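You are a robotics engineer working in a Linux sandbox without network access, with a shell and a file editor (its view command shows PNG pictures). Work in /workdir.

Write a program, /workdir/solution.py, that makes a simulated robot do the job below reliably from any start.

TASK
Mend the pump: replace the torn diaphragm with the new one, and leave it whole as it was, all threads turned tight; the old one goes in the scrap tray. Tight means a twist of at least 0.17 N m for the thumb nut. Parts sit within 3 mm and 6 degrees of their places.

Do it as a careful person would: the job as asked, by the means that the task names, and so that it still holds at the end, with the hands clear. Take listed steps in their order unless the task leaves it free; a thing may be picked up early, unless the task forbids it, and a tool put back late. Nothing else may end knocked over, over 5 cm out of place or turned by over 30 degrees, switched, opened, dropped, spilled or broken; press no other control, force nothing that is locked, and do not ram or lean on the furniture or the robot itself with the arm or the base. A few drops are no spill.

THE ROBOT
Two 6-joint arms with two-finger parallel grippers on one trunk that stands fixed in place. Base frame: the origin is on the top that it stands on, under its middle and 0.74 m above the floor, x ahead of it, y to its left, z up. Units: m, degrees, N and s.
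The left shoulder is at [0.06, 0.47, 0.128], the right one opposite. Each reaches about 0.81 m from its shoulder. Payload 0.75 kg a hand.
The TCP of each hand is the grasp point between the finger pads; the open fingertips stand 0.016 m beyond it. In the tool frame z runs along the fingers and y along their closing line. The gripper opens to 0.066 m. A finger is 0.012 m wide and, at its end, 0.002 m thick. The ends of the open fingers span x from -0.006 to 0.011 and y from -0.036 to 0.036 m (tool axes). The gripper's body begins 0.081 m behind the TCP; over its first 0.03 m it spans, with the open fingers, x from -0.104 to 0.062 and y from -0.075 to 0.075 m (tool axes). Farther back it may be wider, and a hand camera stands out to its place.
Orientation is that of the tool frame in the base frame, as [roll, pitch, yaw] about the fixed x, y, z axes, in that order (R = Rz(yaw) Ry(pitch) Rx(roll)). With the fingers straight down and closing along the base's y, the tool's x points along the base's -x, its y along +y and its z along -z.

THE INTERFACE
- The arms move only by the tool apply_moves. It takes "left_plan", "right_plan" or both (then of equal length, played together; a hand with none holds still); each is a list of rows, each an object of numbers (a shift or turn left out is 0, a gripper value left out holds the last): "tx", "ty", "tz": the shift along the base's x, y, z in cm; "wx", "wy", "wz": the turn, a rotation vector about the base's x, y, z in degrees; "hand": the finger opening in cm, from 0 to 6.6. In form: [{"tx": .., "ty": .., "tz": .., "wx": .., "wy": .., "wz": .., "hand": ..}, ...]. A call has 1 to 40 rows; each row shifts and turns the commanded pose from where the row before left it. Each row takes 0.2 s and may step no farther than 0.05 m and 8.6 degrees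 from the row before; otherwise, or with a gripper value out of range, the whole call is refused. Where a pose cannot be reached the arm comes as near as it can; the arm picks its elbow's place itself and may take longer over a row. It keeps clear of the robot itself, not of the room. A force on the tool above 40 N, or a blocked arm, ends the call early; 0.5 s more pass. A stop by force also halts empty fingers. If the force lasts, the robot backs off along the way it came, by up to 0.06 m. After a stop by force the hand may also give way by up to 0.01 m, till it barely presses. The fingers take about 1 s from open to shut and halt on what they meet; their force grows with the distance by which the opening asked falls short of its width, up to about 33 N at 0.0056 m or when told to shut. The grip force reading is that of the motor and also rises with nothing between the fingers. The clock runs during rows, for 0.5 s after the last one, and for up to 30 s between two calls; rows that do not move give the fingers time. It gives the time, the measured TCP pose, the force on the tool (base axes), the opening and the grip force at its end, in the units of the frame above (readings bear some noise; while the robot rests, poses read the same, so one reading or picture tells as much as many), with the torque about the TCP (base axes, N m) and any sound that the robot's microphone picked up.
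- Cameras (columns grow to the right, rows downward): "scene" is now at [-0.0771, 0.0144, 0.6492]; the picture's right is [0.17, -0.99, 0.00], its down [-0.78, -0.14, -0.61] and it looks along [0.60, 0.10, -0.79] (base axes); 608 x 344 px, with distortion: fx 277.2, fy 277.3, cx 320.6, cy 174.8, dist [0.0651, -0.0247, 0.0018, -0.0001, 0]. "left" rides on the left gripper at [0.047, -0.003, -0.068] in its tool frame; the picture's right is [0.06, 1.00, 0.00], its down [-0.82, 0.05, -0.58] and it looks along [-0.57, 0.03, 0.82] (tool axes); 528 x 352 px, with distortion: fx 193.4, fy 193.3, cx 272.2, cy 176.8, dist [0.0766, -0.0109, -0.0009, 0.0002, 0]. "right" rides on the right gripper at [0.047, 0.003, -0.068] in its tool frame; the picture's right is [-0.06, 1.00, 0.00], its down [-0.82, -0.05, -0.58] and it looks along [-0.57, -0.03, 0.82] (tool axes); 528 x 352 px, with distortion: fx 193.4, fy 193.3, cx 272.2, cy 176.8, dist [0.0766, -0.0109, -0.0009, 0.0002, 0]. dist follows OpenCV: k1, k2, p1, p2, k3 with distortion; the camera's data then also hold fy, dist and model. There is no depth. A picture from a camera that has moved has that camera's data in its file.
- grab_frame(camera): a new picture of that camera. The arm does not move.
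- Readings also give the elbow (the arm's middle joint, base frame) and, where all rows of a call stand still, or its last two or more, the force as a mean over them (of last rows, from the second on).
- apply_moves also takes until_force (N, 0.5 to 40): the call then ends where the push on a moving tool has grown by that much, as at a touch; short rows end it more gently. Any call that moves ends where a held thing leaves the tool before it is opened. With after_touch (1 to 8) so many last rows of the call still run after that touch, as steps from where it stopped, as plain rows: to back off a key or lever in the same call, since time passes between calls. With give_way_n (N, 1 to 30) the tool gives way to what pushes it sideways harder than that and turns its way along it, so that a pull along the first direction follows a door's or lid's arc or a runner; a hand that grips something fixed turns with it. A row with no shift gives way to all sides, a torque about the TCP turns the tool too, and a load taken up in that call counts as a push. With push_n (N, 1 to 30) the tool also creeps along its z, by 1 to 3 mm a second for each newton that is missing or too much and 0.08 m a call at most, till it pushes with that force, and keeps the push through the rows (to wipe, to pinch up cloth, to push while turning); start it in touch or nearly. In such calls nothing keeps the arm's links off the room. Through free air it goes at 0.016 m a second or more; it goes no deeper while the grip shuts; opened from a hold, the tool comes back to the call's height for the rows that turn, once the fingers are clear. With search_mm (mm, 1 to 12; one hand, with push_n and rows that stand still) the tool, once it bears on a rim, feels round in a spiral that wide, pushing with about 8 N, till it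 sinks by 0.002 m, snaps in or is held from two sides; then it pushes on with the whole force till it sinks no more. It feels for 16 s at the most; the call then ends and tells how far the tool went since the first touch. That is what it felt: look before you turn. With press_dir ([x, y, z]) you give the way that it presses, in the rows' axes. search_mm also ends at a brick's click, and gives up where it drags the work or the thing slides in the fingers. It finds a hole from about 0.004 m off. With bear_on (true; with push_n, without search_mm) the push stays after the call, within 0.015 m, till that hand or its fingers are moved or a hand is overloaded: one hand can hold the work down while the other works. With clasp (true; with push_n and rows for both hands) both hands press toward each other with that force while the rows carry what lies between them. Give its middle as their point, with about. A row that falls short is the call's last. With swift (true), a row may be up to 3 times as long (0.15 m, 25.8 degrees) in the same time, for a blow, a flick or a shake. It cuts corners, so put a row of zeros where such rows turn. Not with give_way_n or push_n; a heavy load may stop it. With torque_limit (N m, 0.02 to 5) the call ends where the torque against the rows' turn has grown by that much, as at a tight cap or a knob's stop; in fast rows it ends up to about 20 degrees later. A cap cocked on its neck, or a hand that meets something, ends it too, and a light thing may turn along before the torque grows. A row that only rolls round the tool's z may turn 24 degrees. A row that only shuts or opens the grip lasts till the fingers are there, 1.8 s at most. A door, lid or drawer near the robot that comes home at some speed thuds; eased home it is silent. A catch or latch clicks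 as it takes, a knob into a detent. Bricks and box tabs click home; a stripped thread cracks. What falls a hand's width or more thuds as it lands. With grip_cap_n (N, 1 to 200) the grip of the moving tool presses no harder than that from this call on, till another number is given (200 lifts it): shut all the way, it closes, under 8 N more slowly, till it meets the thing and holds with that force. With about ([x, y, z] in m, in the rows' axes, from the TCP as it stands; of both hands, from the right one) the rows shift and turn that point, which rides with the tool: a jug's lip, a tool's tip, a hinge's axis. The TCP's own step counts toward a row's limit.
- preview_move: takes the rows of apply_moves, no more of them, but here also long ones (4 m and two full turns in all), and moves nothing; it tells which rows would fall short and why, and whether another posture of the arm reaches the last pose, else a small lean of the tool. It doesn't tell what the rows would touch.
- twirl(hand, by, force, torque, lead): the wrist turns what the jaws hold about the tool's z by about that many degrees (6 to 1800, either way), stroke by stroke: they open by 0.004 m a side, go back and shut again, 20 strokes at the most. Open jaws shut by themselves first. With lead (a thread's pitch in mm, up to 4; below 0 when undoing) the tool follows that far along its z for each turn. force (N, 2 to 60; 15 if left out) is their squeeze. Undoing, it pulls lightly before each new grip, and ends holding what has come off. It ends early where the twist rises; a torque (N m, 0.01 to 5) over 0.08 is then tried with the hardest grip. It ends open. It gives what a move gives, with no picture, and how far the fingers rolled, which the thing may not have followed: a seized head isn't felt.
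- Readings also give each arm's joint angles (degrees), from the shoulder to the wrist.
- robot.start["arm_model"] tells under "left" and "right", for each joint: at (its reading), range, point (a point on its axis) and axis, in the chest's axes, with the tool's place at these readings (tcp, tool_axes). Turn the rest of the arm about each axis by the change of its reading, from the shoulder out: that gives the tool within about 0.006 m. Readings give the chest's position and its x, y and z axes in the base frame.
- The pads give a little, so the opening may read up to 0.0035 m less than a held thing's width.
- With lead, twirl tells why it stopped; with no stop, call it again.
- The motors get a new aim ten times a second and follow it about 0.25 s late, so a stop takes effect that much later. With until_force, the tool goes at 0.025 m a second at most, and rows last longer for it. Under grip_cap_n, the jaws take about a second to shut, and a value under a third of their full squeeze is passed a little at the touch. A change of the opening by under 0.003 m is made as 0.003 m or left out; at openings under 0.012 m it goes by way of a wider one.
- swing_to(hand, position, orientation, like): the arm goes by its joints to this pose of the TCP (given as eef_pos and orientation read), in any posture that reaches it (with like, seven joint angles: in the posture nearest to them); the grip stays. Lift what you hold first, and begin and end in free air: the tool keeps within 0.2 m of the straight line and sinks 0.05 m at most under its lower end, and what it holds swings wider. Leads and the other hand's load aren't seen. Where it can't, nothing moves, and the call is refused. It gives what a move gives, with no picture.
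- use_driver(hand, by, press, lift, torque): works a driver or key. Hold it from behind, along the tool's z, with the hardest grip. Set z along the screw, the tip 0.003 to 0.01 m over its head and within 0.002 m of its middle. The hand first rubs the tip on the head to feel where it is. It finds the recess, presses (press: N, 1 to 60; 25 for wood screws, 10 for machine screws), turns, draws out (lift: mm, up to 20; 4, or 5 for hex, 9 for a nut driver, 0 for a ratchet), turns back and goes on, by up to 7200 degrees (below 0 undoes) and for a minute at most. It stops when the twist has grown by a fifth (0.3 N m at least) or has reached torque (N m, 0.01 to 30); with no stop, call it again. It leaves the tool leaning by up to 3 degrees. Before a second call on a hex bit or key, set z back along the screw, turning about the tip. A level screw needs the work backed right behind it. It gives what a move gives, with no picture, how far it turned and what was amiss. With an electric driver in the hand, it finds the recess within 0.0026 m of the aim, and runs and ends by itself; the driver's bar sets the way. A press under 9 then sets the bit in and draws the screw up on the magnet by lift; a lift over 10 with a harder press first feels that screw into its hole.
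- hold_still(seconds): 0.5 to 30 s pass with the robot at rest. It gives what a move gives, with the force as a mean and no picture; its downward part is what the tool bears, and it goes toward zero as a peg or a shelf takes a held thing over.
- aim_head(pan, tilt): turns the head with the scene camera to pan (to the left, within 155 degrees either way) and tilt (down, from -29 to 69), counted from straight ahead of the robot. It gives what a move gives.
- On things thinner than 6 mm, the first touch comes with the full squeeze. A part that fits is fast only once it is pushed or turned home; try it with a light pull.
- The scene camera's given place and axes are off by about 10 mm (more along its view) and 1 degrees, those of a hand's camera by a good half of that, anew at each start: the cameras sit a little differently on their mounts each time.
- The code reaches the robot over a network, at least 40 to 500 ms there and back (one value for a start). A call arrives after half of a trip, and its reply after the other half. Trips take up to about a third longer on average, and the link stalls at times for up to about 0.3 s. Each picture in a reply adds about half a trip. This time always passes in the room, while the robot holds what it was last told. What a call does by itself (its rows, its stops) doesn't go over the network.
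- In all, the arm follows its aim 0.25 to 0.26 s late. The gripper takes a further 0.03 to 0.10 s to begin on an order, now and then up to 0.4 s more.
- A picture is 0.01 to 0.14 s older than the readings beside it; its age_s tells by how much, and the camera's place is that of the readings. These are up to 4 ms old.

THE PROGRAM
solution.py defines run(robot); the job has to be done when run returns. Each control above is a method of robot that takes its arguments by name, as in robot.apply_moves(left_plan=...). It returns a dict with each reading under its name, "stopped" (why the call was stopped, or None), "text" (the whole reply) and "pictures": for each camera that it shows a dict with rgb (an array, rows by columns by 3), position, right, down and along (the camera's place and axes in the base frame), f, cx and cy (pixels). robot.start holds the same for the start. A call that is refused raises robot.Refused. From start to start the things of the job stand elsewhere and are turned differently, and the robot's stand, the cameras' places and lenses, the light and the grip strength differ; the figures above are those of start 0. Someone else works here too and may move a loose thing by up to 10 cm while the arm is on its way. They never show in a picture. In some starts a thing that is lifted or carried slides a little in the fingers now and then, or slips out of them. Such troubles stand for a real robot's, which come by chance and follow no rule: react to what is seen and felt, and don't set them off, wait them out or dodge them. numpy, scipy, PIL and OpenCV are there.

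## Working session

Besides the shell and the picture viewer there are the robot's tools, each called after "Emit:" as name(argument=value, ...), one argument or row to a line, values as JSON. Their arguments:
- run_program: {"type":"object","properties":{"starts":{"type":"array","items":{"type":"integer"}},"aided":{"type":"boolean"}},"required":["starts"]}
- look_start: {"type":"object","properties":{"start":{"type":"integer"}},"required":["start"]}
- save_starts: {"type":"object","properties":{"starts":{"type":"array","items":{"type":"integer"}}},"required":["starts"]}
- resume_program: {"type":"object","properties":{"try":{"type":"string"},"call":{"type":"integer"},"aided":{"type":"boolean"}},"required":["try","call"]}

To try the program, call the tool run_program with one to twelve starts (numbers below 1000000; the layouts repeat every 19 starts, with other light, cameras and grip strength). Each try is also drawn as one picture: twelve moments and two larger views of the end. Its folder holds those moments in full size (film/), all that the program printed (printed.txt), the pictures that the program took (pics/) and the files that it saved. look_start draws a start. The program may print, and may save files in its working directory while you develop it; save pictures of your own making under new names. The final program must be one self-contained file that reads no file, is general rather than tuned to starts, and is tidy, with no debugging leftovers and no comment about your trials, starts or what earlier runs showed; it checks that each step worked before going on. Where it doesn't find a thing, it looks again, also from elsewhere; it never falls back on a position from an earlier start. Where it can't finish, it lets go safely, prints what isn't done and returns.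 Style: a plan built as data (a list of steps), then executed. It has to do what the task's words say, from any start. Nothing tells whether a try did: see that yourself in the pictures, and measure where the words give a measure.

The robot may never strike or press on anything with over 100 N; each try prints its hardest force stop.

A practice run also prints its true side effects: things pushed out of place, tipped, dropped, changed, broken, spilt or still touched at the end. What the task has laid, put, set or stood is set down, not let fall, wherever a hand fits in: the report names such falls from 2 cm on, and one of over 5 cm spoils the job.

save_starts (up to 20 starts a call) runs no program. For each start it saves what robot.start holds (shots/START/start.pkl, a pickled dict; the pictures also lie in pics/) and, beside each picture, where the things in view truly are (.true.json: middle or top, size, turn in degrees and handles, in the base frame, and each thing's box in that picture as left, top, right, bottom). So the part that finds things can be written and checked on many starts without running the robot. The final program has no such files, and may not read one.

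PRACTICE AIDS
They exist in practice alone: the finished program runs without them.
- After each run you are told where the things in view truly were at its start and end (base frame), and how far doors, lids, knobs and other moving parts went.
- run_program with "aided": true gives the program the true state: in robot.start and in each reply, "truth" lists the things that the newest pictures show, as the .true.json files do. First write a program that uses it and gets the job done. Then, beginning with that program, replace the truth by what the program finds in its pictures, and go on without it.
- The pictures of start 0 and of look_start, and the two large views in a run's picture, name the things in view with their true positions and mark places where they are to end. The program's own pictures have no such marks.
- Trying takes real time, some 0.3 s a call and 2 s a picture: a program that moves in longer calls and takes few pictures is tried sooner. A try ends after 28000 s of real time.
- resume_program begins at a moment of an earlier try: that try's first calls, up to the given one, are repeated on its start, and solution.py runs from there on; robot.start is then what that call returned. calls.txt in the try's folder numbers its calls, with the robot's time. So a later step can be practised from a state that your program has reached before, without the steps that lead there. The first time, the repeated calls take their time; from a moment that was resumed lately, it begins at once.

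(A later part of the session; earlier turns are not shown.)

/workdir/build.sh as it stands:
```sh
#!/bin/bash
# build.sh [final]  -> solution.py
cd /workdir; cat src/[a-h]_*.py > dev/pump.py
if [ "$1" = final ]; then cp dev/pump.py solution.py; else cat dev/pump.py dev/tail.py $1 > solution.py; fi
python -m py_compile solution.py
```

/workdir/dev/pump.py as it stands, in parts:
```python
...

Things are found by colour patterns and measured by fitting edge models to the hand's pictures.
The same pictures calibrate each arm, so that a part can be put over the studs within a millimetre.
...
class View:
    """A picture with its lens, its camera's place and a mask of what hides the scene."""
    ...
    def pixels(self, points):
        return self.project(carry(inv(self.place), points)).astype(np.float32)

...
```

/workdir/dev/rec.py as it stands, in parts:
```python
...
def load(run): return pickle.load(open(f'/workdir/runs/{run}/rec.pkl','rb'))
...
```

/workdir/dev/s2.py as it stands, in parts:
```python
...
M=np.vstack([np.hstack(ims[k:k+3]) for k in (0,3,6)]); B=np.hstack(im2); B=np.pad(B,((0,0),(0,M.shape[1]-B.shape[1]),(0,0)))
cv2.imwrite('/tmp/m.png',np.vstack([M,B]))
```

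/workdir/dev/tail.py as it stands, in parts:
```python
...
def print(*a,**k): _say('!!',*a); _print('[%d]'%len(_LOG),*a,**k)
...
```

Emit:
run_program(
  starts=[600,601,602,603,604,605,606,607,608,609,610,611],
  aided=true,
)

```text
start 600: the program ran to its end; ended at 3132 s after 1419 calls; force stops 0; side effects: mend torn was dropped, not set down; picture: runs/053_start600/film.png
truly, at the start (base frame, m): new diaphragm middle [0.08, -0.207, 0.006], turned -69.0 degrees; valve head middle [0.117, 0.06, 0.124], turned 45.0 degrees; thumb nut middle [0.117, 0.034, 0.146], turned 45.0 degrees; thumb nut middle [0.117, 0.086, 0.146], turned 45.0 degrees; torn diaphragm middle [0.117, 0.06, 0.104], turned 45.0 degrees; mend scrap top [0.322, 0.09, 0.004], turned 34.0 degrees; scrap tray middle [0.322, 0.09, 0.015], turned 34.0 degrees
truly, at the end (base frame, m): 
[275] scrap DROP torn diaphragm
[279] RESULT True torn diaphragm at 274 calls 5 from [109.  55. 159.] to ([116.0, 60.0, 104.0], 0)
[309] scrap DROP torn diaphragm
[367] back: the torn diaphragm is not to be seen
[426] back: the torn diaphragm is not to be seen
[487] back: the torn diaphragm is not to be seen
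[487] RESULT False torn diaphragm at 308 calls 179 from [164.  74. 202.] to None
[507] fit DROP new diaphragm
[566] RESULT True new diaphragm at 506 calls 60 from [  79. -203.  131.] to None
[624] fit DROP head
[659] back: the head does not lie as it did
[688] RESULT True head at 623 calls 65 from [413. 165. 116.] to None
[692] fit DROP head
[759] back: the head is not to be seen
[763] RESULT True head at 691 calls 72 from [111.  60. 197.] to None
[856] fit DROP new diaphragm
[881] RESULT True new diaphragm at 855 calls 26 from [361. 406.  96.] to None
[884] fit DROP new diaphragm
[929] RESULT True new diaphragm at 883 calls 46 from [348. 273. 117.] to None
[1041] part DROP head
[1045] RESULT True head at 1040 calls 5 from [111.  57. 149.] to None
[1068] aside DROP head
[1115] back: the head is not to be seen
[1159] back: the head is not to be seen
[1207] back: the head is not to be seen
[1207] RESULT False head at 1067 calls 140 from [281.  86. 130.] to ([350.0, 106.0, 18.0], 180)
[1240] aside DROP new diaphragm
[1244] RESULT True new diaphragm at 1239 calls 5 from [114.  55. 130.] to None
[1272] aside DROP new diaphragm
[1320] back: the new diaphragm is not to be seen
[1364] back: the new diaphragm is not to be seen
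[1416] back: the new diaphragm is not to be seen
[1416] RESULT False new diaphragm at 1271 calls 145 from [283.  86. 135.] to ([302.0, 104.0, 25.0], 144)
calls 1419 real 2488 s {'aim_head': 95, 'grab_frame': 286, 'swing_to': 2, 'apply_moves': 1847, 'hold_still': 11} cpu 217

start 601: the program ran to its end; ended at 2092 s after 1156 calls; force stops 0; side effects: none; picture: runs/053_start601/film.png
truly, at the start (base frame, m): new diaphragm middle [0.1, -0.087, 0.006], turned 55.0 degrees; valve head middle [0.117, 0.06, 0.124], turned 45.0 degrees; thumb nut middle [0.117, 0.034, 0.146], turned 45.0 degrees; thumb nut middle [0.117, 0.086, 0.146], turned 45.0 degrees; torn diaphragm middle [0.117, 0.06, 0.104], turned 45.0 degrees; mend scrap top [0.354, 0.168, 0.004], turned 22.0 degrees; scrap tray middle [0.354, 0.168, 0.015], turned 22.0 degrees
truly, at the end (base frame, m): 
[318] fit DROP new diaphragm
[344] RESULT True new diaphragm at 317 calls 27 from [107. -88.  41.] to ([101.0, -85.0, 6.0], 0)
[346] fit DROP new diaphragm
[382] RESULT True new diaphragm at 345 calls 37 from [110. -80.  72.] to ([102.0, -84.0, 6.0], 0)
[454] fit the new diaphragm does not go down to its seat
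[569] part the head slipped out of the fingers
[637] aside DROP new diaphragm
[661] RESULT True new diaphragm at 636 calls 25 from [ 96. 174. 131.] to ([86.0, 164.0, 6.0], 0)
[816] part DROP head
[820] RESULT True head at 815 calls 5 from [127.  66. 177.] to ([116.0, 60.0, 124.0], 0)
[842] aside DROP head
[870] back: the fingers stopped short on the way down
[888] back: the fingers stopped short on the way down
[914] back: the fingers missed the head
[914] RESULT False head at 841 calls 73 from [400. 213. 103.] to ([392.0, 193.0, 25.0], 16)
[951] aside DROP new diaphragm
[1015] back: the new diaphragm is not to be seen
[1084] back: the new diaphragm is not to be seen
[1153] back: the new diaphragm is not to be seen
[1153] RESULT False new diaphragm at 950 calls 203 from [123.  79. 208.] to ([105.0, 63.0, 148.0], 30)
calls 1156 real 1780 s {'aim_head': 32, 'grab_frame': 179, 'swing_to': 3, 'apply_moves': 1439, 'hold_still': 6} cpu 102

start 602: the program ran to its end; ended at 2254 s after 1421 calls; force stops 0; side effects: none; picture: runs/053_start602/film.png
truly, at the start (base frame, m): new diaphragm middle [0.121, -0.243, 0.006], turned -147.0 degrees; valve head middle [0.117, 0.06, 0.124], turned 45.0 degrees; thumb nut middle [0.117, 0.034, 0.146], turned 45.0 degrees; thumb nut middle [0.117, 0.086, 0.146], turned 45.0 degrees; torn diaphragm middle [0.117, 0.06, 0.104], turned 45.0 degrees; mend scrap top [0.191, 0.243, 0.004], turned 50.0 degrees; scrap tray middle [0.191, 0.243, 0.015], turned 50.0 degrees
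truly, at the end (base frame, m): new diaphragm middle [0.116, 0.06, 0.104], turned -135.0 degrees; valve head middle [0.206, 0.133, 0.027], turned -136.0 degrees; thumb nut middle [0.31, 0.146, 0.009], turned 99.0 degrees; thumb nut middle [0.061, 0.183, 0.009], turned 33.0 degrees; torn diaphragm middle [0.19, 0.242, 0.01], turned 51.0 degrees; mend scrap top [0.19, 0.245, 0.004], turned 50.0 degrees; scrap tray middle [0.19, 0.245, 0.015], turned 50.0 degrees
[122] take the first nut off: the first nut slipped out of the fingers
[340] fit DROP new diaphragm
[392] RESULT True new diaphragm at 339 calls 53 from [ 129. -249.   27.] to ([120.0, -243.0, 6.0], 0)
[444] fit DROP head
[472] RESULT True head at 443 calls 29 from [397. 253.  59.] to ([391.0, 256.0, 14.0], 0)
[524] aside DROP head
[556] RESULT True head at 523 calls 33 from [391. 259.  13.] to ([391.0, 256.0, 14.0], 0)
[595] aside DROP new diaphragm
[599] RESULT True new diaphragm at 594 calls 5 from [122.  56. 122.] to ([117.0, 60.0, 104.0], 0)
[656] fit DROP new diaphragm
[682] RESULT True new diaphragm at 655 calls 27 from [344. 386.  71.] to ([339.0, 387.0, 6.0], 0)
[800] aside the head slipped out of the fingers
[826] aside DROP head
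[850] back: the head slipped out of the fingers
[877] RESULT True head at 825 calls 52 from [394. 259.  46.] to ([392.0, 262.0, 14.0], 0)
[881] aside DROP head
[906] RESULT True head at 880 calls 26 from [393. 259.  33.] to ([390.0, 257.0, 14.0], 0)
[976] fit DROP new diaphragm
[1023] RESULT True new diaphragm at 975 calls 48 from [341. 330. 139.] to ([338.0, 341.0, 6.0], 0)
[1030] fit the new diaphragm does not sit well in the fingers
[1033] back: the new diaphragm slipped out of the fingers
[1227] part DROP head
[1231] RESULT True head at 1226 calls 5 from [124.  57. 142.] to ([117.0, 60.0, 124.0], 0)
[1255] aside DROP head
[1307] back: the head is not to be seen
[1360] back: the head is not to be seen
[1418] back: the head is not to be seen
[1418] RESULT False head at 1254 calls 164 from [161.  68. 170.] to ([206.0, 133.0, 27.0], 90)
calls 1421 real 1916 s {'aim_head': 31, 'grab_frame': 183, 'swing_to': 4, 'apply_moves': 1561, 'hold_still': 9} cpu 114

start 603: the program ran to its end; ended at 1420 s after 703 calls; force stops 0; side effects: none; picture: runs/053_start603/film.png
truly, at the start (base frame, m): new diaphragm middle [0.194, 0.287, 0.006], turned 51.0 degrees; valve head middle [0.131, 0.046, 0.124], turned -135.0 degrees; thumb nut middle [0.131, 0.072, 0.146], turned -135.0 degrees; thumb nut middle [0.131, 0.02, 0.146], turned -135.0 degrees; torn diaphragm middle [0.131, 0.046, 0.104], turned -135.0 degrees; mend scrap top [0.046, -0.192, 0.004], turned -158.0 degrees; repair leaflet middle [0.435, 0.112, 0.133], turned -139.0 degrees
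truly, at the end (base frame, m): new diaphragm middle [0.13, 0.045, 0.104], turned 45.0 degrees; torn diaphragm middle [0.043, -0.177, 0.01], turned -68.0 degrees; mend scrap top [0.046, -0.192, 0.004], turned -158.0 degrees
[251] aside DROP head
[279] RESULT True head at 250 calls 29 from [345. 276. 127.] to ([345.0, 276.0, 14.0], 0)
[322] scrap DROP torn diaphragm
[399] RESULT True torn diaphragm at 321 calls 78 from [161. -15. 227.] to ([75.0, -83.0, 22.0], 26)
[421] scrap the torn diaphragm does not lie as it did
[469] scrap the torn diaphragm does not lie as it did
[621] fit DROP head
[687] back: the right arm was stopped: stopped in row 14 (right hand): the arm was blocked (upper arm on something outside); the commanded pose is now the measured one
[690] back: the right arm was stopped: stopped in row 4 (right hand): the arm was blocked (upper arm on something outside); the commanded pose is now the measured one
[693] back: the right arm was stopped: stopped in row 4 (right hand): the arm was blocked (upper arm on something outside); the commanded pose is now the measured one
[693] RESULT False head at 620 calls 73 from [131.  39. 188.] to ([194.0, 157.0, 27.0], 90)
[697] rest: the right arm was stopped: stopped in row 5 (right hand): the arm was blocked (upper arm on something outside); the commanded pose is now the measured one
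[700] rest: the right arm was stopped: stopped in row 4 (right hand): the arm was blocked (upper arm on something outside); the commanded pose is now the measured one
calls 703 real 1232 s {'aim_head': 19, 'grab_frame': 97, 'swing_to': 4, 'apply_moves': 985, 'hold_still': 3} cpu 101

start 604: the program ran to its end; ended at 1532 s after 687 calls; force stops 0; side effects: none; picture: runs/053_start604/film.png
truly, at the start (base frame, m): new diaphragm middle [0.112, -0.061, 0.006], turned -49.0 degrees; valve head middle [0.117, 0.06, 0.124], turned 45.0 degrees; thumb nut middle [0.117, 0.034, 0.146], turned 45.0 degrees; thumb nut middle [0.117, 0.086, 0.146], turned 45.0 degrees; torn diaphragm middle [0.117, 0.06, 0.104], turned 45.0 degrees; mend scrap top [0.363, 0.161, 0.004], turned 41.0 degrees; scrap tray middle [0.363, 0.161, 0.015], turned 41.0 degrees
truly, at the end (base frame, m): 
[339] fit DROP new diaphragm
[369] RESULT True new diaphragm at 338 calls 31 from [119. -61.  38.] to ([112.0, -62.0, 6.0], 0)
[370] fit the new diaphragm slipped out of the fingers
[469] fit DROP head
[543] back: the head is not to be seen
[615] back: the head is not to be seen
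[684] back: the head is not to be seen
[684] RESULT False head at 468 calls 216 from [392. 215. 121.] to ([438.0, 251.0, 27.0], 90)
calls 687 real 1270 s {'aim_head': 35, 'grab_frame': 118, 'swing_to': 2, 'apply_moves': 986, 'hold_still': 2} cpu 105

start 605: the program ran to its end; ended at 1861 s after 872 calls; force stops 0; side effects: none; picture: runs/053_start605/film.png
truly, at the start (base frame, m): new diaphragm middle [0.276, -0.174, 0.006], turned 122.0 degrees; valve head middle [0.09, -0.075, 0.124], turned 90.0 degrees; thumb nut middle [0.108, -0.094, 0.146], turned 90.0 degrees; thumb nut middle [0.071, -0.057, 0.146], turned 90.0 degrees; torn diaphragm middle [0.09, -0.075, 0.104], turned 90.0 degrees; mend scrap top [0.136, 0.101, 0.004], turned 91.0 degrees
truly, at the end (base frame, m): new diaphragm middle [0.092, -0.073, 0.15], turned 96.0 degrees; valve head middle [0.379, -0.13, 0.014], turned 32.0 degrees; thumb nut middle [0.143, -0.215, 0.009], turned -164.0 degrees; thumb nut middle [0.304, -0.311, 0.009], turned -77.0 degrees; torn diaphragm middle [0.141, 0.106, 0.01], turned 1.0 degrees; mend scrap top [0.136, 0.103, 0.004], turned 91.0 degrees
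[294] scrap DROP torn diaphragm
[329] RESULT True torn diaphragm at 293 calls 36 from [162. -27. 151.] to ([167.0, -36.0, 13.0], 14)
[332] scrap DROP torn diaphragm
[363] RESULT True torn diaphragm at 331 calls 32 from [180. -27. 123.] to ([181.0, -20.0, 6.0], 0)
[396] scrap DROP torn diaphragm
[424] RESULT True torn diaphragm at 395 calls 29 from [276.  10. 103.] to ([268.0, 8.0, 6.0], 0)
[590] part the head slipped out of the fingers
[657] aside DROP new diaphragm
[726] back: the new diaphragm is not to be seen
[801] back: the new diaphragm is not to be seen
[869] back: the new diaphragm is not to be seen
[869] RESULT False new diaphragm at 656 calls 213 from [ 86. -79. 182.] to ([92.0, -73.0, 150.0], 40)
calls 872 real 1526 s {'aim_head': 34, 'grab_frame': 151, 'swing_to': 2, 'apply_moves': 1200, 'hold_still': 4} cpu 109

start 606: the program ran to its end; ended at 1129 s after 561 calls; force stops 0; side effects: none; picture: runs/053_start606/film.png
truly, at the start (base frame, m): new diaphragm middle [0.159, -0.031, 0.006], turned -47.0 degrees; valve head middle [0.36, -0.075, 0.124], turned -90.0 degrees; thumb nut middle [0.342, -0.056, 0.146], turned -90.0 degrees; thumb nut middle [0.379, -0.093, 0.146], turned -90.0 degrees; torn diaphragm middle [0.36, -0.075, 0.104], turned -90.0 degrees; mend scrap top [0.254, -0.308, 0.004], turned -110.0 degrees; scrap tray middle [0.254, -0.308, 0.015], turned -110.0 degrees; spare switch box middle [0.51, 0.693, 0.016], turned -92.0 degrees; spare switch box middle [0.598, 0.693, 0.016], turned -90.0 degrees; spare switch box middle [0.51, 0.759, 0.016], turned -86.0 degrees; spare switch box middle [0.598, 0.759, 0.016], turned -94.0 degrees
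truly, at the end (base frame, m): 
[280] scrap DROP torn diaphragm
[284] RESULT True torn diaphragm at 279 calls 5 from [361. -71. 171.] to ([360.0, -75.0, 104.0], 0)
[311] scrap DROP torn diaphragm
[315] RESULT True torn diaphragm at 310 calls 5 from [362. -70. 145.] to ([360.0, -75.0, 104.0], 0)
[374] fit DROP new diaphragm
[436] back: the new diaphragm is not to be seen
[497] back: the new diaphragm is not to be seen
[558] back: the new diaphragm is not to be seen
[558] RESULT False new diaphragm at 373 calls 185 from [341. -58. 184.] to None
calls 561 real 922 s {'aim_head': 31, 'grab_frame': 96, 'swing_to': 2, 'apply_moves': 719, 'hold_still': 3} cpu 58

start 607: the program ran to its end; ended at 1486 s after 722 calls; force stops 0; side effects: none; picture: runs/053_start607/film.png
truly, at the start (base frame, m): new diaphragm middle [0.233, -0.119, 0.006], turned -122.0 degrees; valve head middle [0.117, 0.06, 0.124], turned 45.0 degrees; thumb nut middle [0.117, 0.034, 0.146], turned 45.0 degrees; thumb nut middle [0.117, 0.086, 0.146], turned 45.0 degrees; torn diaphragm middle [0.117, 0.06, 0.104], turned 45.0 degrees; mend scrap top [0.383, 0.136, 0.004], turned 68.0 degrees; scrap tray middle [0.383, 0.136, 0.015], turned 68.0 degrees
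truly, at the end (base frame, m): 
[239] aside DROP head
[274] RESULT True head at 238 calls 36 from [427. 229.  78.] to ([394.0, 166.0, 25.0], 15)
[350] fit DROP new diaphragm
[406] RESULT True new diaphragm at 349 calls 57 from [245. -97. 118.] to ([235.0, -116.0, 6.0], 0)
[412] fit DROP new diaphragm
[420] RESULT True new diaphragm at 411 calls 9 from [118.  54. 159.] to None
[444] fit DROP head
[468] RESULT True head at 443 calls 25 from [489. 323.  85.] to None
[501] fit the head does not show on its seat
[576] back: the head is not to be seen
[644] back: the head is not to be seen
[719] back: the head is not to be seen
calls 722 real 1274 s {'aim_head': 33, 'grab_frame': 122, 'swing_to': 1, 'apply_moves': 966, 'hold_still': 3} cpu 119

start 608: the program ran to its end; ended at 2064 s after 966 calls; force stops 0; side effects: mend torn was dropped, not set down; picture: runs/053_start608/film.png
truly, at the start (base frame, m): new diaphragm middle [0.237, -0.078, 0.006], turned 163.0 degrees; valve head middle [0.152, 0.095, 0.124], turned 45.0 degrees; thumb nut middle [0.152, 0.069, 0.146], turned 45.0 degrees; thumb nut middle [0.152, 0.122, 0.146], turned 45.0 degrees; torn diaphragm middle [0.152, 0.095, 0.104], turned 45.0 degrees; mend scrap top [0.401, 0.158, 0.004], turned 76.0 degrees; scrap tray middle [0.401, 0.158, 0.015], turned 76.0 degrees
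truly, at the end (base frame, m): 
[242] aside DROP head
[271] RESULT True head at 241 calls 30 from [372. 332.  84.] to ([366.0, 309.0, 14.0], 0)
[315] scrap DROP torn diaphragm
[385] back: the torn diaphragm is not to be seen
[458] back: the torn diaphragm is not to be seen
[528] back: the torn diaphragm is not to be seen
[528] RESULT False torn diaphragm at 314 calls 214 from [321. 142. 136.] to ([309.0, 112.0, 23.0], 42)
[553] fit DROP new diaphragm
[584] RESULT True new diaphragm at 552 calls 32 from [241. -72.  25.] to ([237.0, -79.0, 6.0], 0)
[605] fit the new diaphragm slipped out of the fingers
[631] fit DROP head
[704] back: the head is not to be seen
[708] RESULT True head at 630 calls 78 from [336. 245. 140.] to None
[727] part the fingers missed the head
[750] part the fingers missed the head
[825] back: the head is not to be seen
[891] back: the head is not to be seen
[963] back: the head is not to be seen
calls 966 real 1736 s {'aim_head': 60, 'grab_frame': 193, 'swing_to': 2, 'apply_moves': 1249, 'hold_still': 4} cpu 189

start 609: the program ran to its end; ended at 589 s after 299 calls; force stops 0; side effects: none; picture: runs/053_start609/film.png
truly, at the start (base frame, m): new diaphragm middle [0.266, -0.128, 0.006], turned -29.0 degrees; valve head middle [0.152, 0.095, 0.124], turned 45.0 degrees; thumb nut middle [0.152, 0.069, 0.146], turned 45.0 degrees; thumb nut middle [0.152, 0.122, 0.146], turned 45.0 degrees; torn diaphragm middle [0.152, 0.095, 0.104], turned 45.0 degrees; mend scrap top [0.18, 0.277, 0.004], turned 15.0 degrees; scrap tray middle [0.18, 0.277, 0.015], turned 15.0 degrees
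truly, at the end (base frame, m): 
[194] take the second nut off: the second nut slipped out of the fingers
[241] take the second nut off: the second nut slipped out of the fingers
[299] take the second nut off: the second nut does not lie as it did
calls 299 real 493 s {'aim_head': 12, 'grab_frame': 36, 'swing_to': 3, 'apply_moves': 429} cpu 13

start 610: the program ran to its end; ended at 1905 s after 909 calls; force stops 0; side effects: mend torn was dropped, not set down; picture: runs/053_start610/film.png
truly, at the start (base frame, m): new diaphragm middle [0.284, -0.072, 0.006], turned 11.0 degrees; valve head middle [0.152, 0.095, 0.124], turned 45.0 degrees; thumb nut middle [0.152, 0.069, 0.146], turned 45.0 degrees; thumb nut middle [0.152, 0.122, 0.146], turned 45.0 degrees; torn diaphragm middle [0.152, 0.095, 0.104], turned 45.0 degrees; mend scrap top [0.365, 0.251, 0.004], turned 26.0 degrees; scrap tray middle [0.365, 0.251, 0.015], turned 26.0 degrees
truly, at the end (base frame, m): 
[233] aside DROP head
[272] RESULT True head at 232 calls 40 from [271. 177. 147.] to ([277.0, 134.0, 14.0], 0)
[275] aside DROP head
[300] back: the fingers stopped short on the way down
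[315] back: the fingers stopped short on the way down
[330] back: the fingers stopped short on the way down
[330] RESULT False head at 274 calls 56 from [310. 174.  80.] to ([303.0, 139.0, 14.0], 0)
[364] scrap DROP torn diaphragm
[419] back: the torn diaphragm is not to be seen
[475] back: the torn diaphragm is not to be seen
[543] back: the torn diaphragm is not to be seen
[543] RESULT False torn diaphragm at 363 calls 180 from [311. 206. 109.] to None
[595] fit the new diaphragm slipped out of the fingers
[635] fit DROP new diaphragm
[715] RESULT True new diaphragm at 634 calls 81 from [159.  98. 159.] to ([47.0, 161.0, 6.0], 0)
[717] fit DROP new diaphragm
[780] back: the new diaphragm is not to be seen
[842] back: the new diaphragm is not to be seen
[906] back: the new diaphragm is not to be seen
[906] RESULT False new diaphragm at 716 calls 190 from [340. 289.  96.] to None
calls 909 real 1608 s {'aim_head': 53, 'grab_frame': 170, 'swing_to': 2, 'apply_moves': 1199, 'hold_still': 5} cpu 146

start 611: the program ran to its end; ended at 1836 s after 848 calls; force stops 0; side effects: none; picture: runs/053_start611/film.png
truly, at the start (base frame, m): new diaphragm middle [0.104, 0.146, 0.006], turned 156.0 degrees; valve head middle [0.131, 0.046, 0.124], turned -135.0 degrees; thumb nut middle [0.131, 0.072, 0.146], turned -135.0 degrees; thumb nut middle [0.131, 0.02, 0.146], turned -135.0 degrees; torn diaphragm middle [0.131, 0.046, 0.104], turned -135.0 degrees; mend scrap top [0.084, -0.127, 0.004], turned -164.0 degrees; repair leaflet middle [0.441, 0.163, 0.133], turned -149.0 degrees; scrap tray middle [0.084, -0.127, 0.015], turned -164.0 degrees
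truly, at the end (base frame, m): new diaphragm middle [0.131, 0.046, 0.104], turned 44.0 degrees; torn diaphragm middle [0.089, -0.126, 0.01], turned 107.0 degrees; mend scrap top [0.084, -0.127, 0.004], turned -164.0 degrees; repair leaflet middle [0.441, 0.163, 0.133], turned -149.0 degrees
[341] scrap DROP torn diaphragm
[399] RESULT True torn diaphragm at 340 calls 59 from [ 106. -127.   67.] to ([107.0, -130.0, 10.0], 0)
[432] scrap DROP torn diaphragm
[472] RESULT True torn diaphragm at 431 calls 41 from [180. -12. 188.] to ([184.0, -25.0, 12.0], 10)
[522] scrap DROP torn diaphragm
[584] RESULT True torn diaphragm at 521 calls 63 from [  86. -125.  107.] to ([81.0, -133.0, 10.0], 0)
[716] fit DROP head
[776] back: the right arm was stopped: stopped in row 14 (right hand): the arm was blocked (upper arm on something outside); the commanded pose is now the measured one
[838] back: the right arm was stopped: stopped in row 14 (right hand): the arm was blocked (upper arm on something outside); the commanded pose is now the measured one
[841] back: the right arm was stopped: stopped in row 4 (right hand): the arm was blocked (upper arm on something outside); the commanded pose is now the measured one
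[841] RESULT False head at 715 calls 126 from [126.  98. 200.] to None
[845] rest: the right arm was stopped: stopped in row 4 (right hand): the arm was blocked (upper arm on something outside); the commanded pose is now the measured one
calls 848 real 1564 s {'aim_head': 27, 'grab_frame': 128, 'swing_to': 5, 'apply_moves': 1218, 'hold_still': 4} cpu 148
```

```bash
cd /workdir && ./build.sh final && for r in 053_start603 053_start611; do echo == $r; grep -n "STOPPED" runs/$r/trace.txt | head -3; n=$(grep -n "STOPPED" runs/$r/trace.txt | head -1 | cut -d: -f1); sed -n "$((n-14)),$((n+6))p" runs/$r/trace.txt | cut -c1-220; done
```

```text
== 053_start603
613: 687    STOPPED apply_moves stopped in row 14 (right hand): the arm was blocked (upper arm on something outside); the commanded pose is now the measured one
618: 690    STOPPED apply_moves stopped in row 4 (right hand): the arm was blocked (upper arm on something outside); the commanded pose is now the measured one
623: 693    STOPPED apply_moves stopped in row 4 (right hand): the arm was blocked (upper arm on something outside); the commanded pose is now the measured one
 677       fit#118 q0.31 [ -4.1   0.6  -0.1   0.3  -0.4 -10.1]
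 677     track head None None
 677 > sight left head
 677     route left [array([-118.,  284.,  106.])]
 679       search 0.33 [-217.9  305.7    0. ] y100.0 l0.0 0.19 [-76.9 190.2   0. ] y180.0 l0.0
 679 > sight left head
 679     route left [array([-182.,   85.,  104.])]
 681       search 0.25 [-345.8  182.3    0. ] y-30.0 l0.0 0.21 [-162.8  -12.7    0. ] y60.0 l0.0
 681 > sight right head
 681     route left [array([-99., 216., 330.]), array([303., 479., 331.])]
 683     route right [array([-126., -198.,  210.]), array([-126., -198.,  111.])]
 686       search 0.44 [ -36.4 -230.5    0. ] y-150.0 l0.0 0.36 [ -13.9 -172.     0. ] y10.0 l0.0
 686 > sight right head
 686     route right [array([  67., -302.,  114.])]
 687    STOPPED apply_moves stopped in row 14 (right hand): the arm was blocked (upper arm on something outside); the commanded pose is now the measured one
 687 !! back: the right arm was stopped: stopped in row 14 (right hand): the arm was blocked (upper arm on something outside); the commanded pose is now the measured one
 687 > recover
 689 > find head [123.2  42.8 187.1] y-134.2 l2.7
 689     route right [array([ 305., -472.,  338.])]
 690    STOPPED apply_moves stopped in row 4 (right hand): the arm was blocked (upper arm on something outside); the commanded pose is now the measured one
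 690 !! back: the right arm was stopped: stopped in row 4 (right hand): the arm was blocked (upper arm on something outside); the commanded pose is now the measured one
== 053_start611
657: 776    STOPPED apply_moves stopped in row 14 (right hand): the arm was blocked (upper arm on something outside); the commanded pose is now the measured one
757: 838    STOPPED apply_moves stopped in row 14 (right hand): the arm was blocked (upper arm on something outside); the commanded pose is now the measured one
762: 841    STOPPED apply_moves stopped in row 4 (right hand): the arm was blocked (upper arm on something outside); the commanded pose is now the measured one
 766 > sight left head
 766     route left [array([-106.,  299.,  110.])]
 768       search 0.26 [-195.5  320.4    0. ] y80.0 l0.0 0.26 [-78.5 125.4   0. ] y60.0 l0.0
 768 > sight left head
 768     route left [array([-172.,  100.,  110.])]
 770       search 0.29 [-329.4  182.     0. ] y-40.0 l0.0 0.25 [-143.4  -35.5    0. ] y60.0 l0.0
 770 > sight right head
 770     route left [array([-102.,  218.,  330.]), array([296., 467., 335.])]
 772     route right [array([-102., -195.,  210.]), array([-102., -195.,  109.])]
 775       search 0.51 [ -21.5 -112.3    0. ] y70.0 l0.0 0.33 [   5.5 -215.8    0. ] y-150.0 l0.0
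 775       fit#130 q0.43 [-1.9 -1.8 -0.8  0.6  2.3  4.7]
 775     track head None None
 775 > sight right head
 775     route right [array([  91., -303.,  108.])]
 776    STOPPED apply_moves stopped in row 14 (right hand): the arm was blocked (upper arm on something outside); the commanded pose is now the measured one
 776 !! back: the right arm was stopped: stopped in row 14 (right hand): the arm was blocked (upper arm on something outside); the commanded pose is now the measured one
 776 > recover
 778 > find head [141.1  47.  184.9] y-135.1 l1.6
 778     route right [array([ 303., -477.,  333.])]
 779     route left [array([128.,  79., 250.])]
 781       fit#131 q0.90 [-0.3  0.1 -0.2 -0.   0.   0. ]
```

View /workdir/runs/053_start603/film.png

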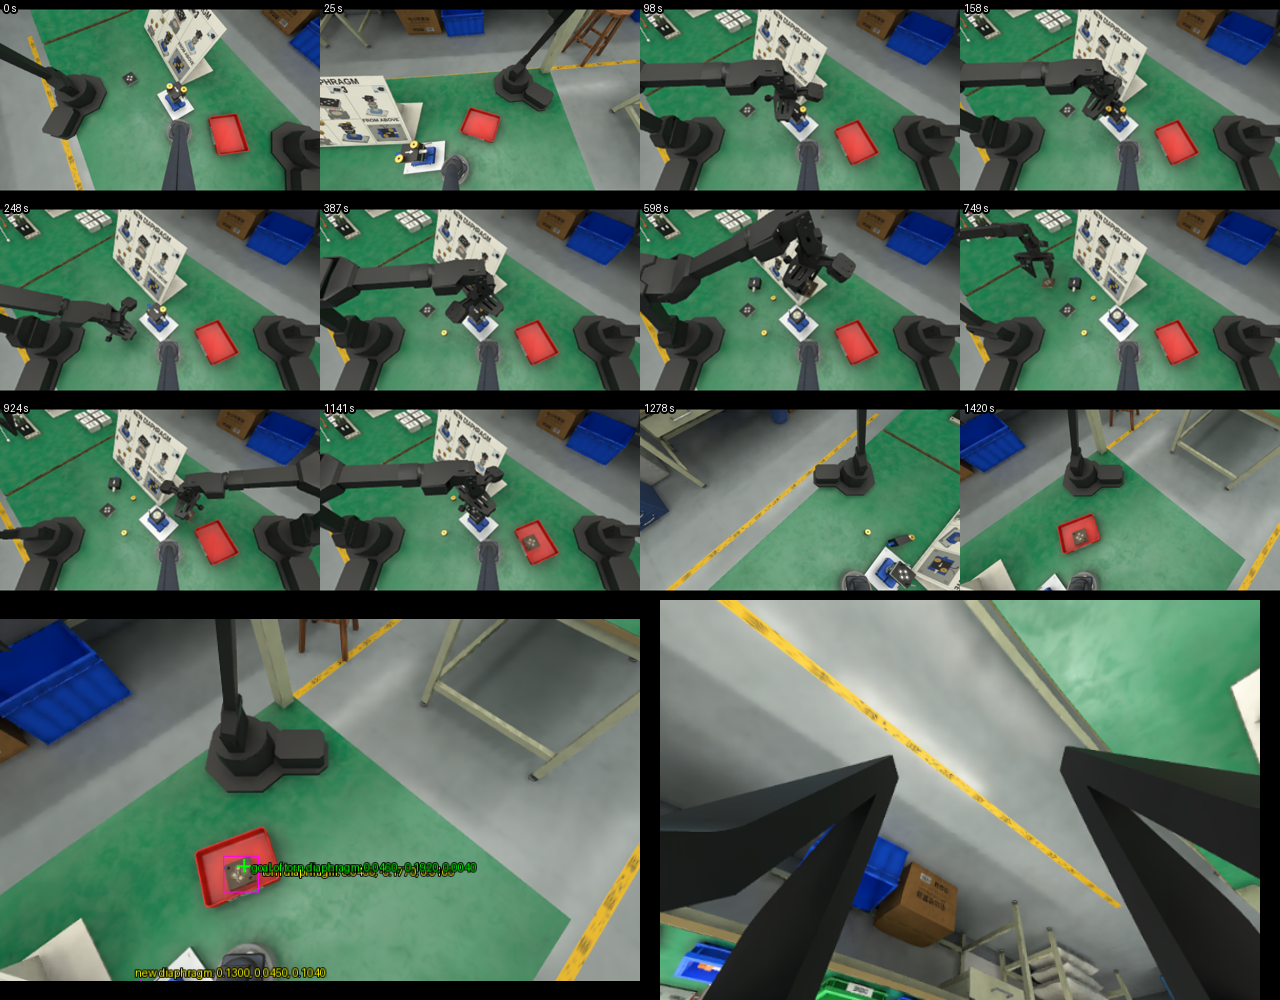

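```bash
cd /workdir/dev && python - <<'E'
import pickle,glob,numpy as np
np.set_printoptions(precision=3,suppress=True,linewidth=200)
for r in ('053_start603','053_start611'):
    s,L=pickle.load(open(f'/workdir/runs/{r}/rec.pkl','rb'))
    for i,(n,k,x) in enumerate(L):
        if isinstance(x,dict) and x.get('stopped') and 'blocked' in x['stopped']:
            print(r,i+1,x['right_joint angles'],x['right_elbow'],x['right_eef_pos'],x['right_force'],'| before',L[i-1][2]['right_joint angles'],L[i-1][2]['right_elbow'])
print(s['arm_model']['right'])
for d in sorted(glob.glob('/workdir/runs/050_*')+glob.glob('/workdir/runs/049_*')+glob.glob('/workdir/runs/053_*')):
    s,L=pickle.load(open(d+'/rec.pkl','rb'))
    o=[]
    for a in ('left','right'):
        J=np.array([x[a+'_joint angles'] for n,k,x in L if isinstance(x,dict)]); i=J[:,1].argmin()
        o.append((a,s[a+'_joint angles'][:2],J[i,:2].tolist()))
    print(d[-12:],o)
E
```

```text
Traceback (most recent call last):
  File "<stdin>", line 7, in <module>
KeyError: 'right_joint angles'
```

```bash
cd /workdir/dev && python - <<'E'
import pickle,glob,numpy as np
np.set_printoptions(precision=3,suppress=True,linewidth=200)
for r in ('053_start603','053_start611'):
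    s,L=pickle.load(open(f'/workdir/runs/{r}/rec.pkl','rb'))
    for i,(n,k,x) in enumerate(L):
        if isinstance(x,dict) and x.get('stopped') and 'blocked' in x['stopped']:
            print(r,i+1,x['right_joint angles'],x['right_elbow'],x['right_eef_pos'],x['right_force'])
print(s['arm_model']['right'])
for d in sorted(glob.glob('/workdir/runs/050_*')+glob.glob('/workdir/runs/049_*')+glob.glob('/workdir/runs/053_*')):
    s,L=pickle.load(open(d+'/rec.pkl','rb'))
    o=[]
    for a in ('left','right'):
        J=np.array([x[a+'_joint angles'] for n,k,x in L if isinstance(x,dict) and a+'_joint angles' in x]); i=J[:,1].argmin()
        o.append((a,s[a+'_joint angles'][:2],J[i,:2].tolist()))
    print(d[-12:],o)
E
```

```text
053_start603 687 [89.9, -33.7, 0.0, 142.3, -0.6, 70.6, -61.2] [0.0601, -0.5871, 0.4109] [0.0621, -0.2996, 0.1152] [-0.2, -0.4, -0.6]
053_start603 690 [89.3, -33.5, 0.0, 140.0, -0.7, 72.2, -58.7] [0.058, -0.586, 0.411] [0.0642, -0.2937, 0.1259] [-1.9, 0.3, 1.2]
053_start603 693 [88.1, -33.0, 0.0, 138.0, -0.9, 73.4, -56.4] [0.0561, -0.584, 0.412] [0.0687, -0.2881, 0.1349] [0.1, 2.3, 1.5]
053_start603 697 [85.6, -32.4, 0.0, 135.3, -1.1, 75.0, -52.9] [0.0508, -0.5802, 0.4131] [0.0779, -0.2817, 0.1467] [0.2, 1.9, 2.4]
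053_start603 700 [83.2, -31.7, 0.0, 133.3, -1.2, 76.6, -50.9] [0.047, -0.5759, 0.415] [0.0865, -0.2785, 0.1547] [0.4, 2.1, 0.7]
053_start611 776 [82.5, -29.5, 0.0, 141.4, -2.6, 68.1, -65.9] [0.047, -0.5649, 0.418] [0.0923, -0.29, 0.1072] [-1.1, -2.8, -0.2]
053_start611 838 [85.8, -31.4, 0.0, 143.4, -2.9, 67.7, -63.2] [0.052, -0.575, 0.4148] [0.0823, -0.2971, 0.1034] [-0.1, -0.8, -2.5]
053_start611 841 [85.3, -31.3, 0.0, 142.8, -2.3, 68.2, -62.2] [0.0511, -0.5738, 0.415] [0.0816, -0.2962, 0.1055] [-0.9, 1.6, 0.2]
053_start611 845 [84.4, -31.0, 0.0, 142.1, -1.9, 68.8, -62.2] [0.0501, -0.5732, 0.4159] [0.0832, -0.2944, 0.1085] [0.7, 1.2, 0.9]
{'at': [61.68, 33.31, 0.0, 28.34, 0.06, 119.09, 61.56], 'range': [[-175.0, 175.0], [-104.0, 70.0], [0.0, 0.0], [2.0, 178.0], [-175.0, 175.0], [-105.0, 126.0], [-175.0, 175.0]], 'point': [[0.06, -0.47, -0.048], [0.06, -0.47, 0.0], [0.06, -0.47, 0.0], [0.1618, -0.2812, 0.218], [0.2453, -0.1262, 0.313], [0.287, -0.0487, 0.3605], [0.2863, -0.0499, 0.2558]], 'axis': [[0.0, 0.0, 1.0], [-0.8803, 0.4744, 0.0], [0.0, 0.0, 0.0], [-0.8803, 0.4744, 0.0], [0.4175, 0.7748, 0.4748], [-0.8805, 0.474, 0.0009], [-0.007, -0.011, -0.9999]], 'slides': [False, False, False, False, False, False, False], 'tcp': [0.2857, -0.0509, 0.1608], 'tool_axes': [[-1.0, -0.0018, 0.0062], [-0.0018, 0.9999, -0.011], [-0.0062, -0.011, -0.9999]]}
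s/049_start0 [('left', [30.4, -13.2], [-0.4, -20.3]), ('right', [0.0, -19.2], [95.5, -23.0])]
s/049_start1 [('left', [13.2, -11.5], [0.0, -20.5]), ('right', [0.1, -19.3], [0.0, -21.0])]
/049_start10 [('left', [36.1, -13.1], [44.4, -20.3]), ('right', [0.1, -19.2], [0.0, -20.0])]
s/049_start2 [('left', [35.9, -10.7], [16.5, -36.6]), ('right', [-0.1, -19.3], [93.5, -34.3])]
049_start225 [('left', [-0.1, -19.3], [-0.1, -19.3]), ('right', [20.8, -10.0], [73.6, -22.1])]
049_start231 [('left', [49.0, -0.3], [52.7, -33.3]), ('right', [0.0, -19.3], [0.1, -21.4])]
s/049_start3 [('left', [49.2, 1.2], [0.5, -20.9]), ('right', [0.0, -19.3], [0.7, -20.4])]
s/049_start5 [('left', [48.9, -4.1], [88.3, -32.5]), ('right', [0.0, -19.3], [0.0, -19.3])]
s/049_start6 [('left', [35.5, -14.4], [0.6, -20.0]), ('right', [0.0, -19.2], [0.1, -20.9])]
s/049_start7 [('left', [0.2, -19.2], [0.2, -19.3]), ('right', [0.1, -19.2], [0.0, -20.1])]
s/049_start8 [('left', [49.2, 0.5], [0.1, -19.9]), ('right', [0.0, -19.2], [0.0, -19.3])]
s/049_start9 [('left', [24.6, -18.9], [0.1, -21.2]), ('right', [0.0, -19.3], [-0.3, -19.9])]
050_start419 [('left', [36.3, -7.7], [0.5, -20.1]), ('right', [0.0, -19.3], [0.2, -21.2])]
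050_start420 [('left', [36.8, -8.9], [52.9, -22.0]), ('right', [-0.1, -19.3], [-0.1, -21.3])]
050_start421 [('left', [31.6, -4.3], [55.2, -21.7]), ('right', [0.1, -19.3], [0.7, -20.4])]
050_start422 [('left', [0.1, -19.2], [0.1, -20.7]), ('right', [24.9, -14.0], [80.9, -25.4])]
050_start423 [('left', [13.1, -2.9], [89.7, -31.4]), ('right', [0.0, -19.3], [-0.2, -19.8])]
050_start424 [('left', [0.1, -13.9], [0.6, -19.8]), ('right', [0.0, -19.2], [0.3, -20.7])]
050_start425 [('left', [0.2, -19.2], [-0.6, -20.5]), ('right', [0.1, -19.2], [68.4, -27.0])]
050_start426 [('left', [37.7, -4.0], [74.5, -21.7]), ('right', [61.2, 26.8], [0.0, -20.6])]
050_start427 [('left', [35.4, -15.9], [81.5, -26.4]), ('right', [0.0, -19.3], [0.0, -19.3])]
050_start428 [('left', [36.7, -6.2], [53.6, -29.5]), ('right', [0.0, -19.2], [0.3, -21.2])]
050_start429 [('left', [50.1, 8.9], [-0.9, -21.0]), ('right', [61.4, 29.5], [84.5, -23.1])]
050_start430 [('left', [36.3, -10.4], [-0.3, -19.8]), ('right', [0.1, -19.2], [-0.3, -20.2])]
053_start600 [('left', [49.6, 4.2], [28.3, -38.3]), ('right', [62.1, 40.8], [105.2, -35.8])]
053_start601 [('left', [37.1, -6.9], [83.3, -39.4]), ('right', [0.1, -19.2], [0.4, -20.9])]
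053_start602 [('left', [37.2, -6.7], [71.0, -36.5]), ('right', [61.8, 35.2], [71.2, -32.0])]
053_start603 [('left', [37.2, -6.3], [21.5, -37.8]), ('right', [0.0, -19.3], [89.9, -33.7])]
053_start604 [('left', [10.4, -1.8], [63.4, -34.9]), ('right', [0.0, -19.2], [104.5, -38.0])]
053_start605 [('left', [-0.1, -19.3], [110.4, -30.5]), ('right', [29.5, -9.3], [112.4, -36.7])]
053_start606 [('left', [-0.1, -2.8], [45.7, -21.9]), ('right', [21.6, -5.4], [34.5, -36.9])]
053_start607 [('left', [37.4, -5.5], [47.1, -37.2]), ('right', [61.2, 27.2], [99.4, -35.8])]
053_start608 [('left', [37.6, -4.5], [85.0, -39.8]), ('right', [0.0, -19.2], [91.7, -29.0])]
053_start609 [('left', [35.7, -14.2], [0.1, -19.8]), ('right', [0.1, -19.3], [0.0, -20.9])]
053_start610 [('left', [35.6, -12.5], [-15.7, -38.9]), ('right', [-0.1, -19.3], [95.3, -30.0])]
053_start611 [('left', [37.2, -5.3], [69.2, -40.7]), ('right', [61.7, 33.3], [85.8, -31.4])]
```

```bash
cd /workdir/dev && cat > t60.py <<'E'
import pickle,numpy as np,cv2,sys
from pump import *
cases=[(600,308,(164,74)),(600,1067,(350,106)),(600,1271,(302,104)),(601,841,(392,193)),(601,950,(105,63,140)),(602,1254,(206,133)),(603,620,(194,157)),(604,468,(438,251)),(605,656,(92,-73,140)),(606,373,(341,-58)),(607,501,(117,60,100)),(608,314,(309,112)),(608,708,(152,95,100)),(610,274,(303,139)),(610,363,(311,206)),(610,716,(340,289)),(611,715,(126,98))]
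tiles=[]; last=None
for s,n,p in cases:
    if s!=last: st,L=pickle.load(open(f'/workdir/runs/053_start{s}/rec.pkl','rb')); last=s
    p=np.r_[p,0][:3]/1e3
    sc=[(i,r['pictures']['scene']) for i,(m,k,r) in enumerate(L) if i>=n and m=='grab_frame' and k['camera']=='scene']
    pic=sc[0][1]; v=View(pic); x,y=v.pixels(p[None])[0].astype(int)
    im=cv2.copyMakeBorder(pic['rgb'][...,::-1],80,80,80,80,cv2.BORDER_CONSTANT)[y+80-55:y+80+55,x+80-70:x+80+70]
    im=cv2.resize(im,(336,264),interpolation=cv2.INTER_CUBIC); cv2.putText(im,f'{s} {n} pic{sc[0][0]+1}',(3,14),0,0.5,(0,255,255),1); tiles.append(im)
tiles+=[tiles[0]*0]*(-len(tiles)%5)
cv2.imwrite('/tmp/m.png',np.vstack([np.hstack(tiles[i:i+5]) for i in range(0,len(tiles),5)]))
E
python t60.py
```

```text
(no output)
```

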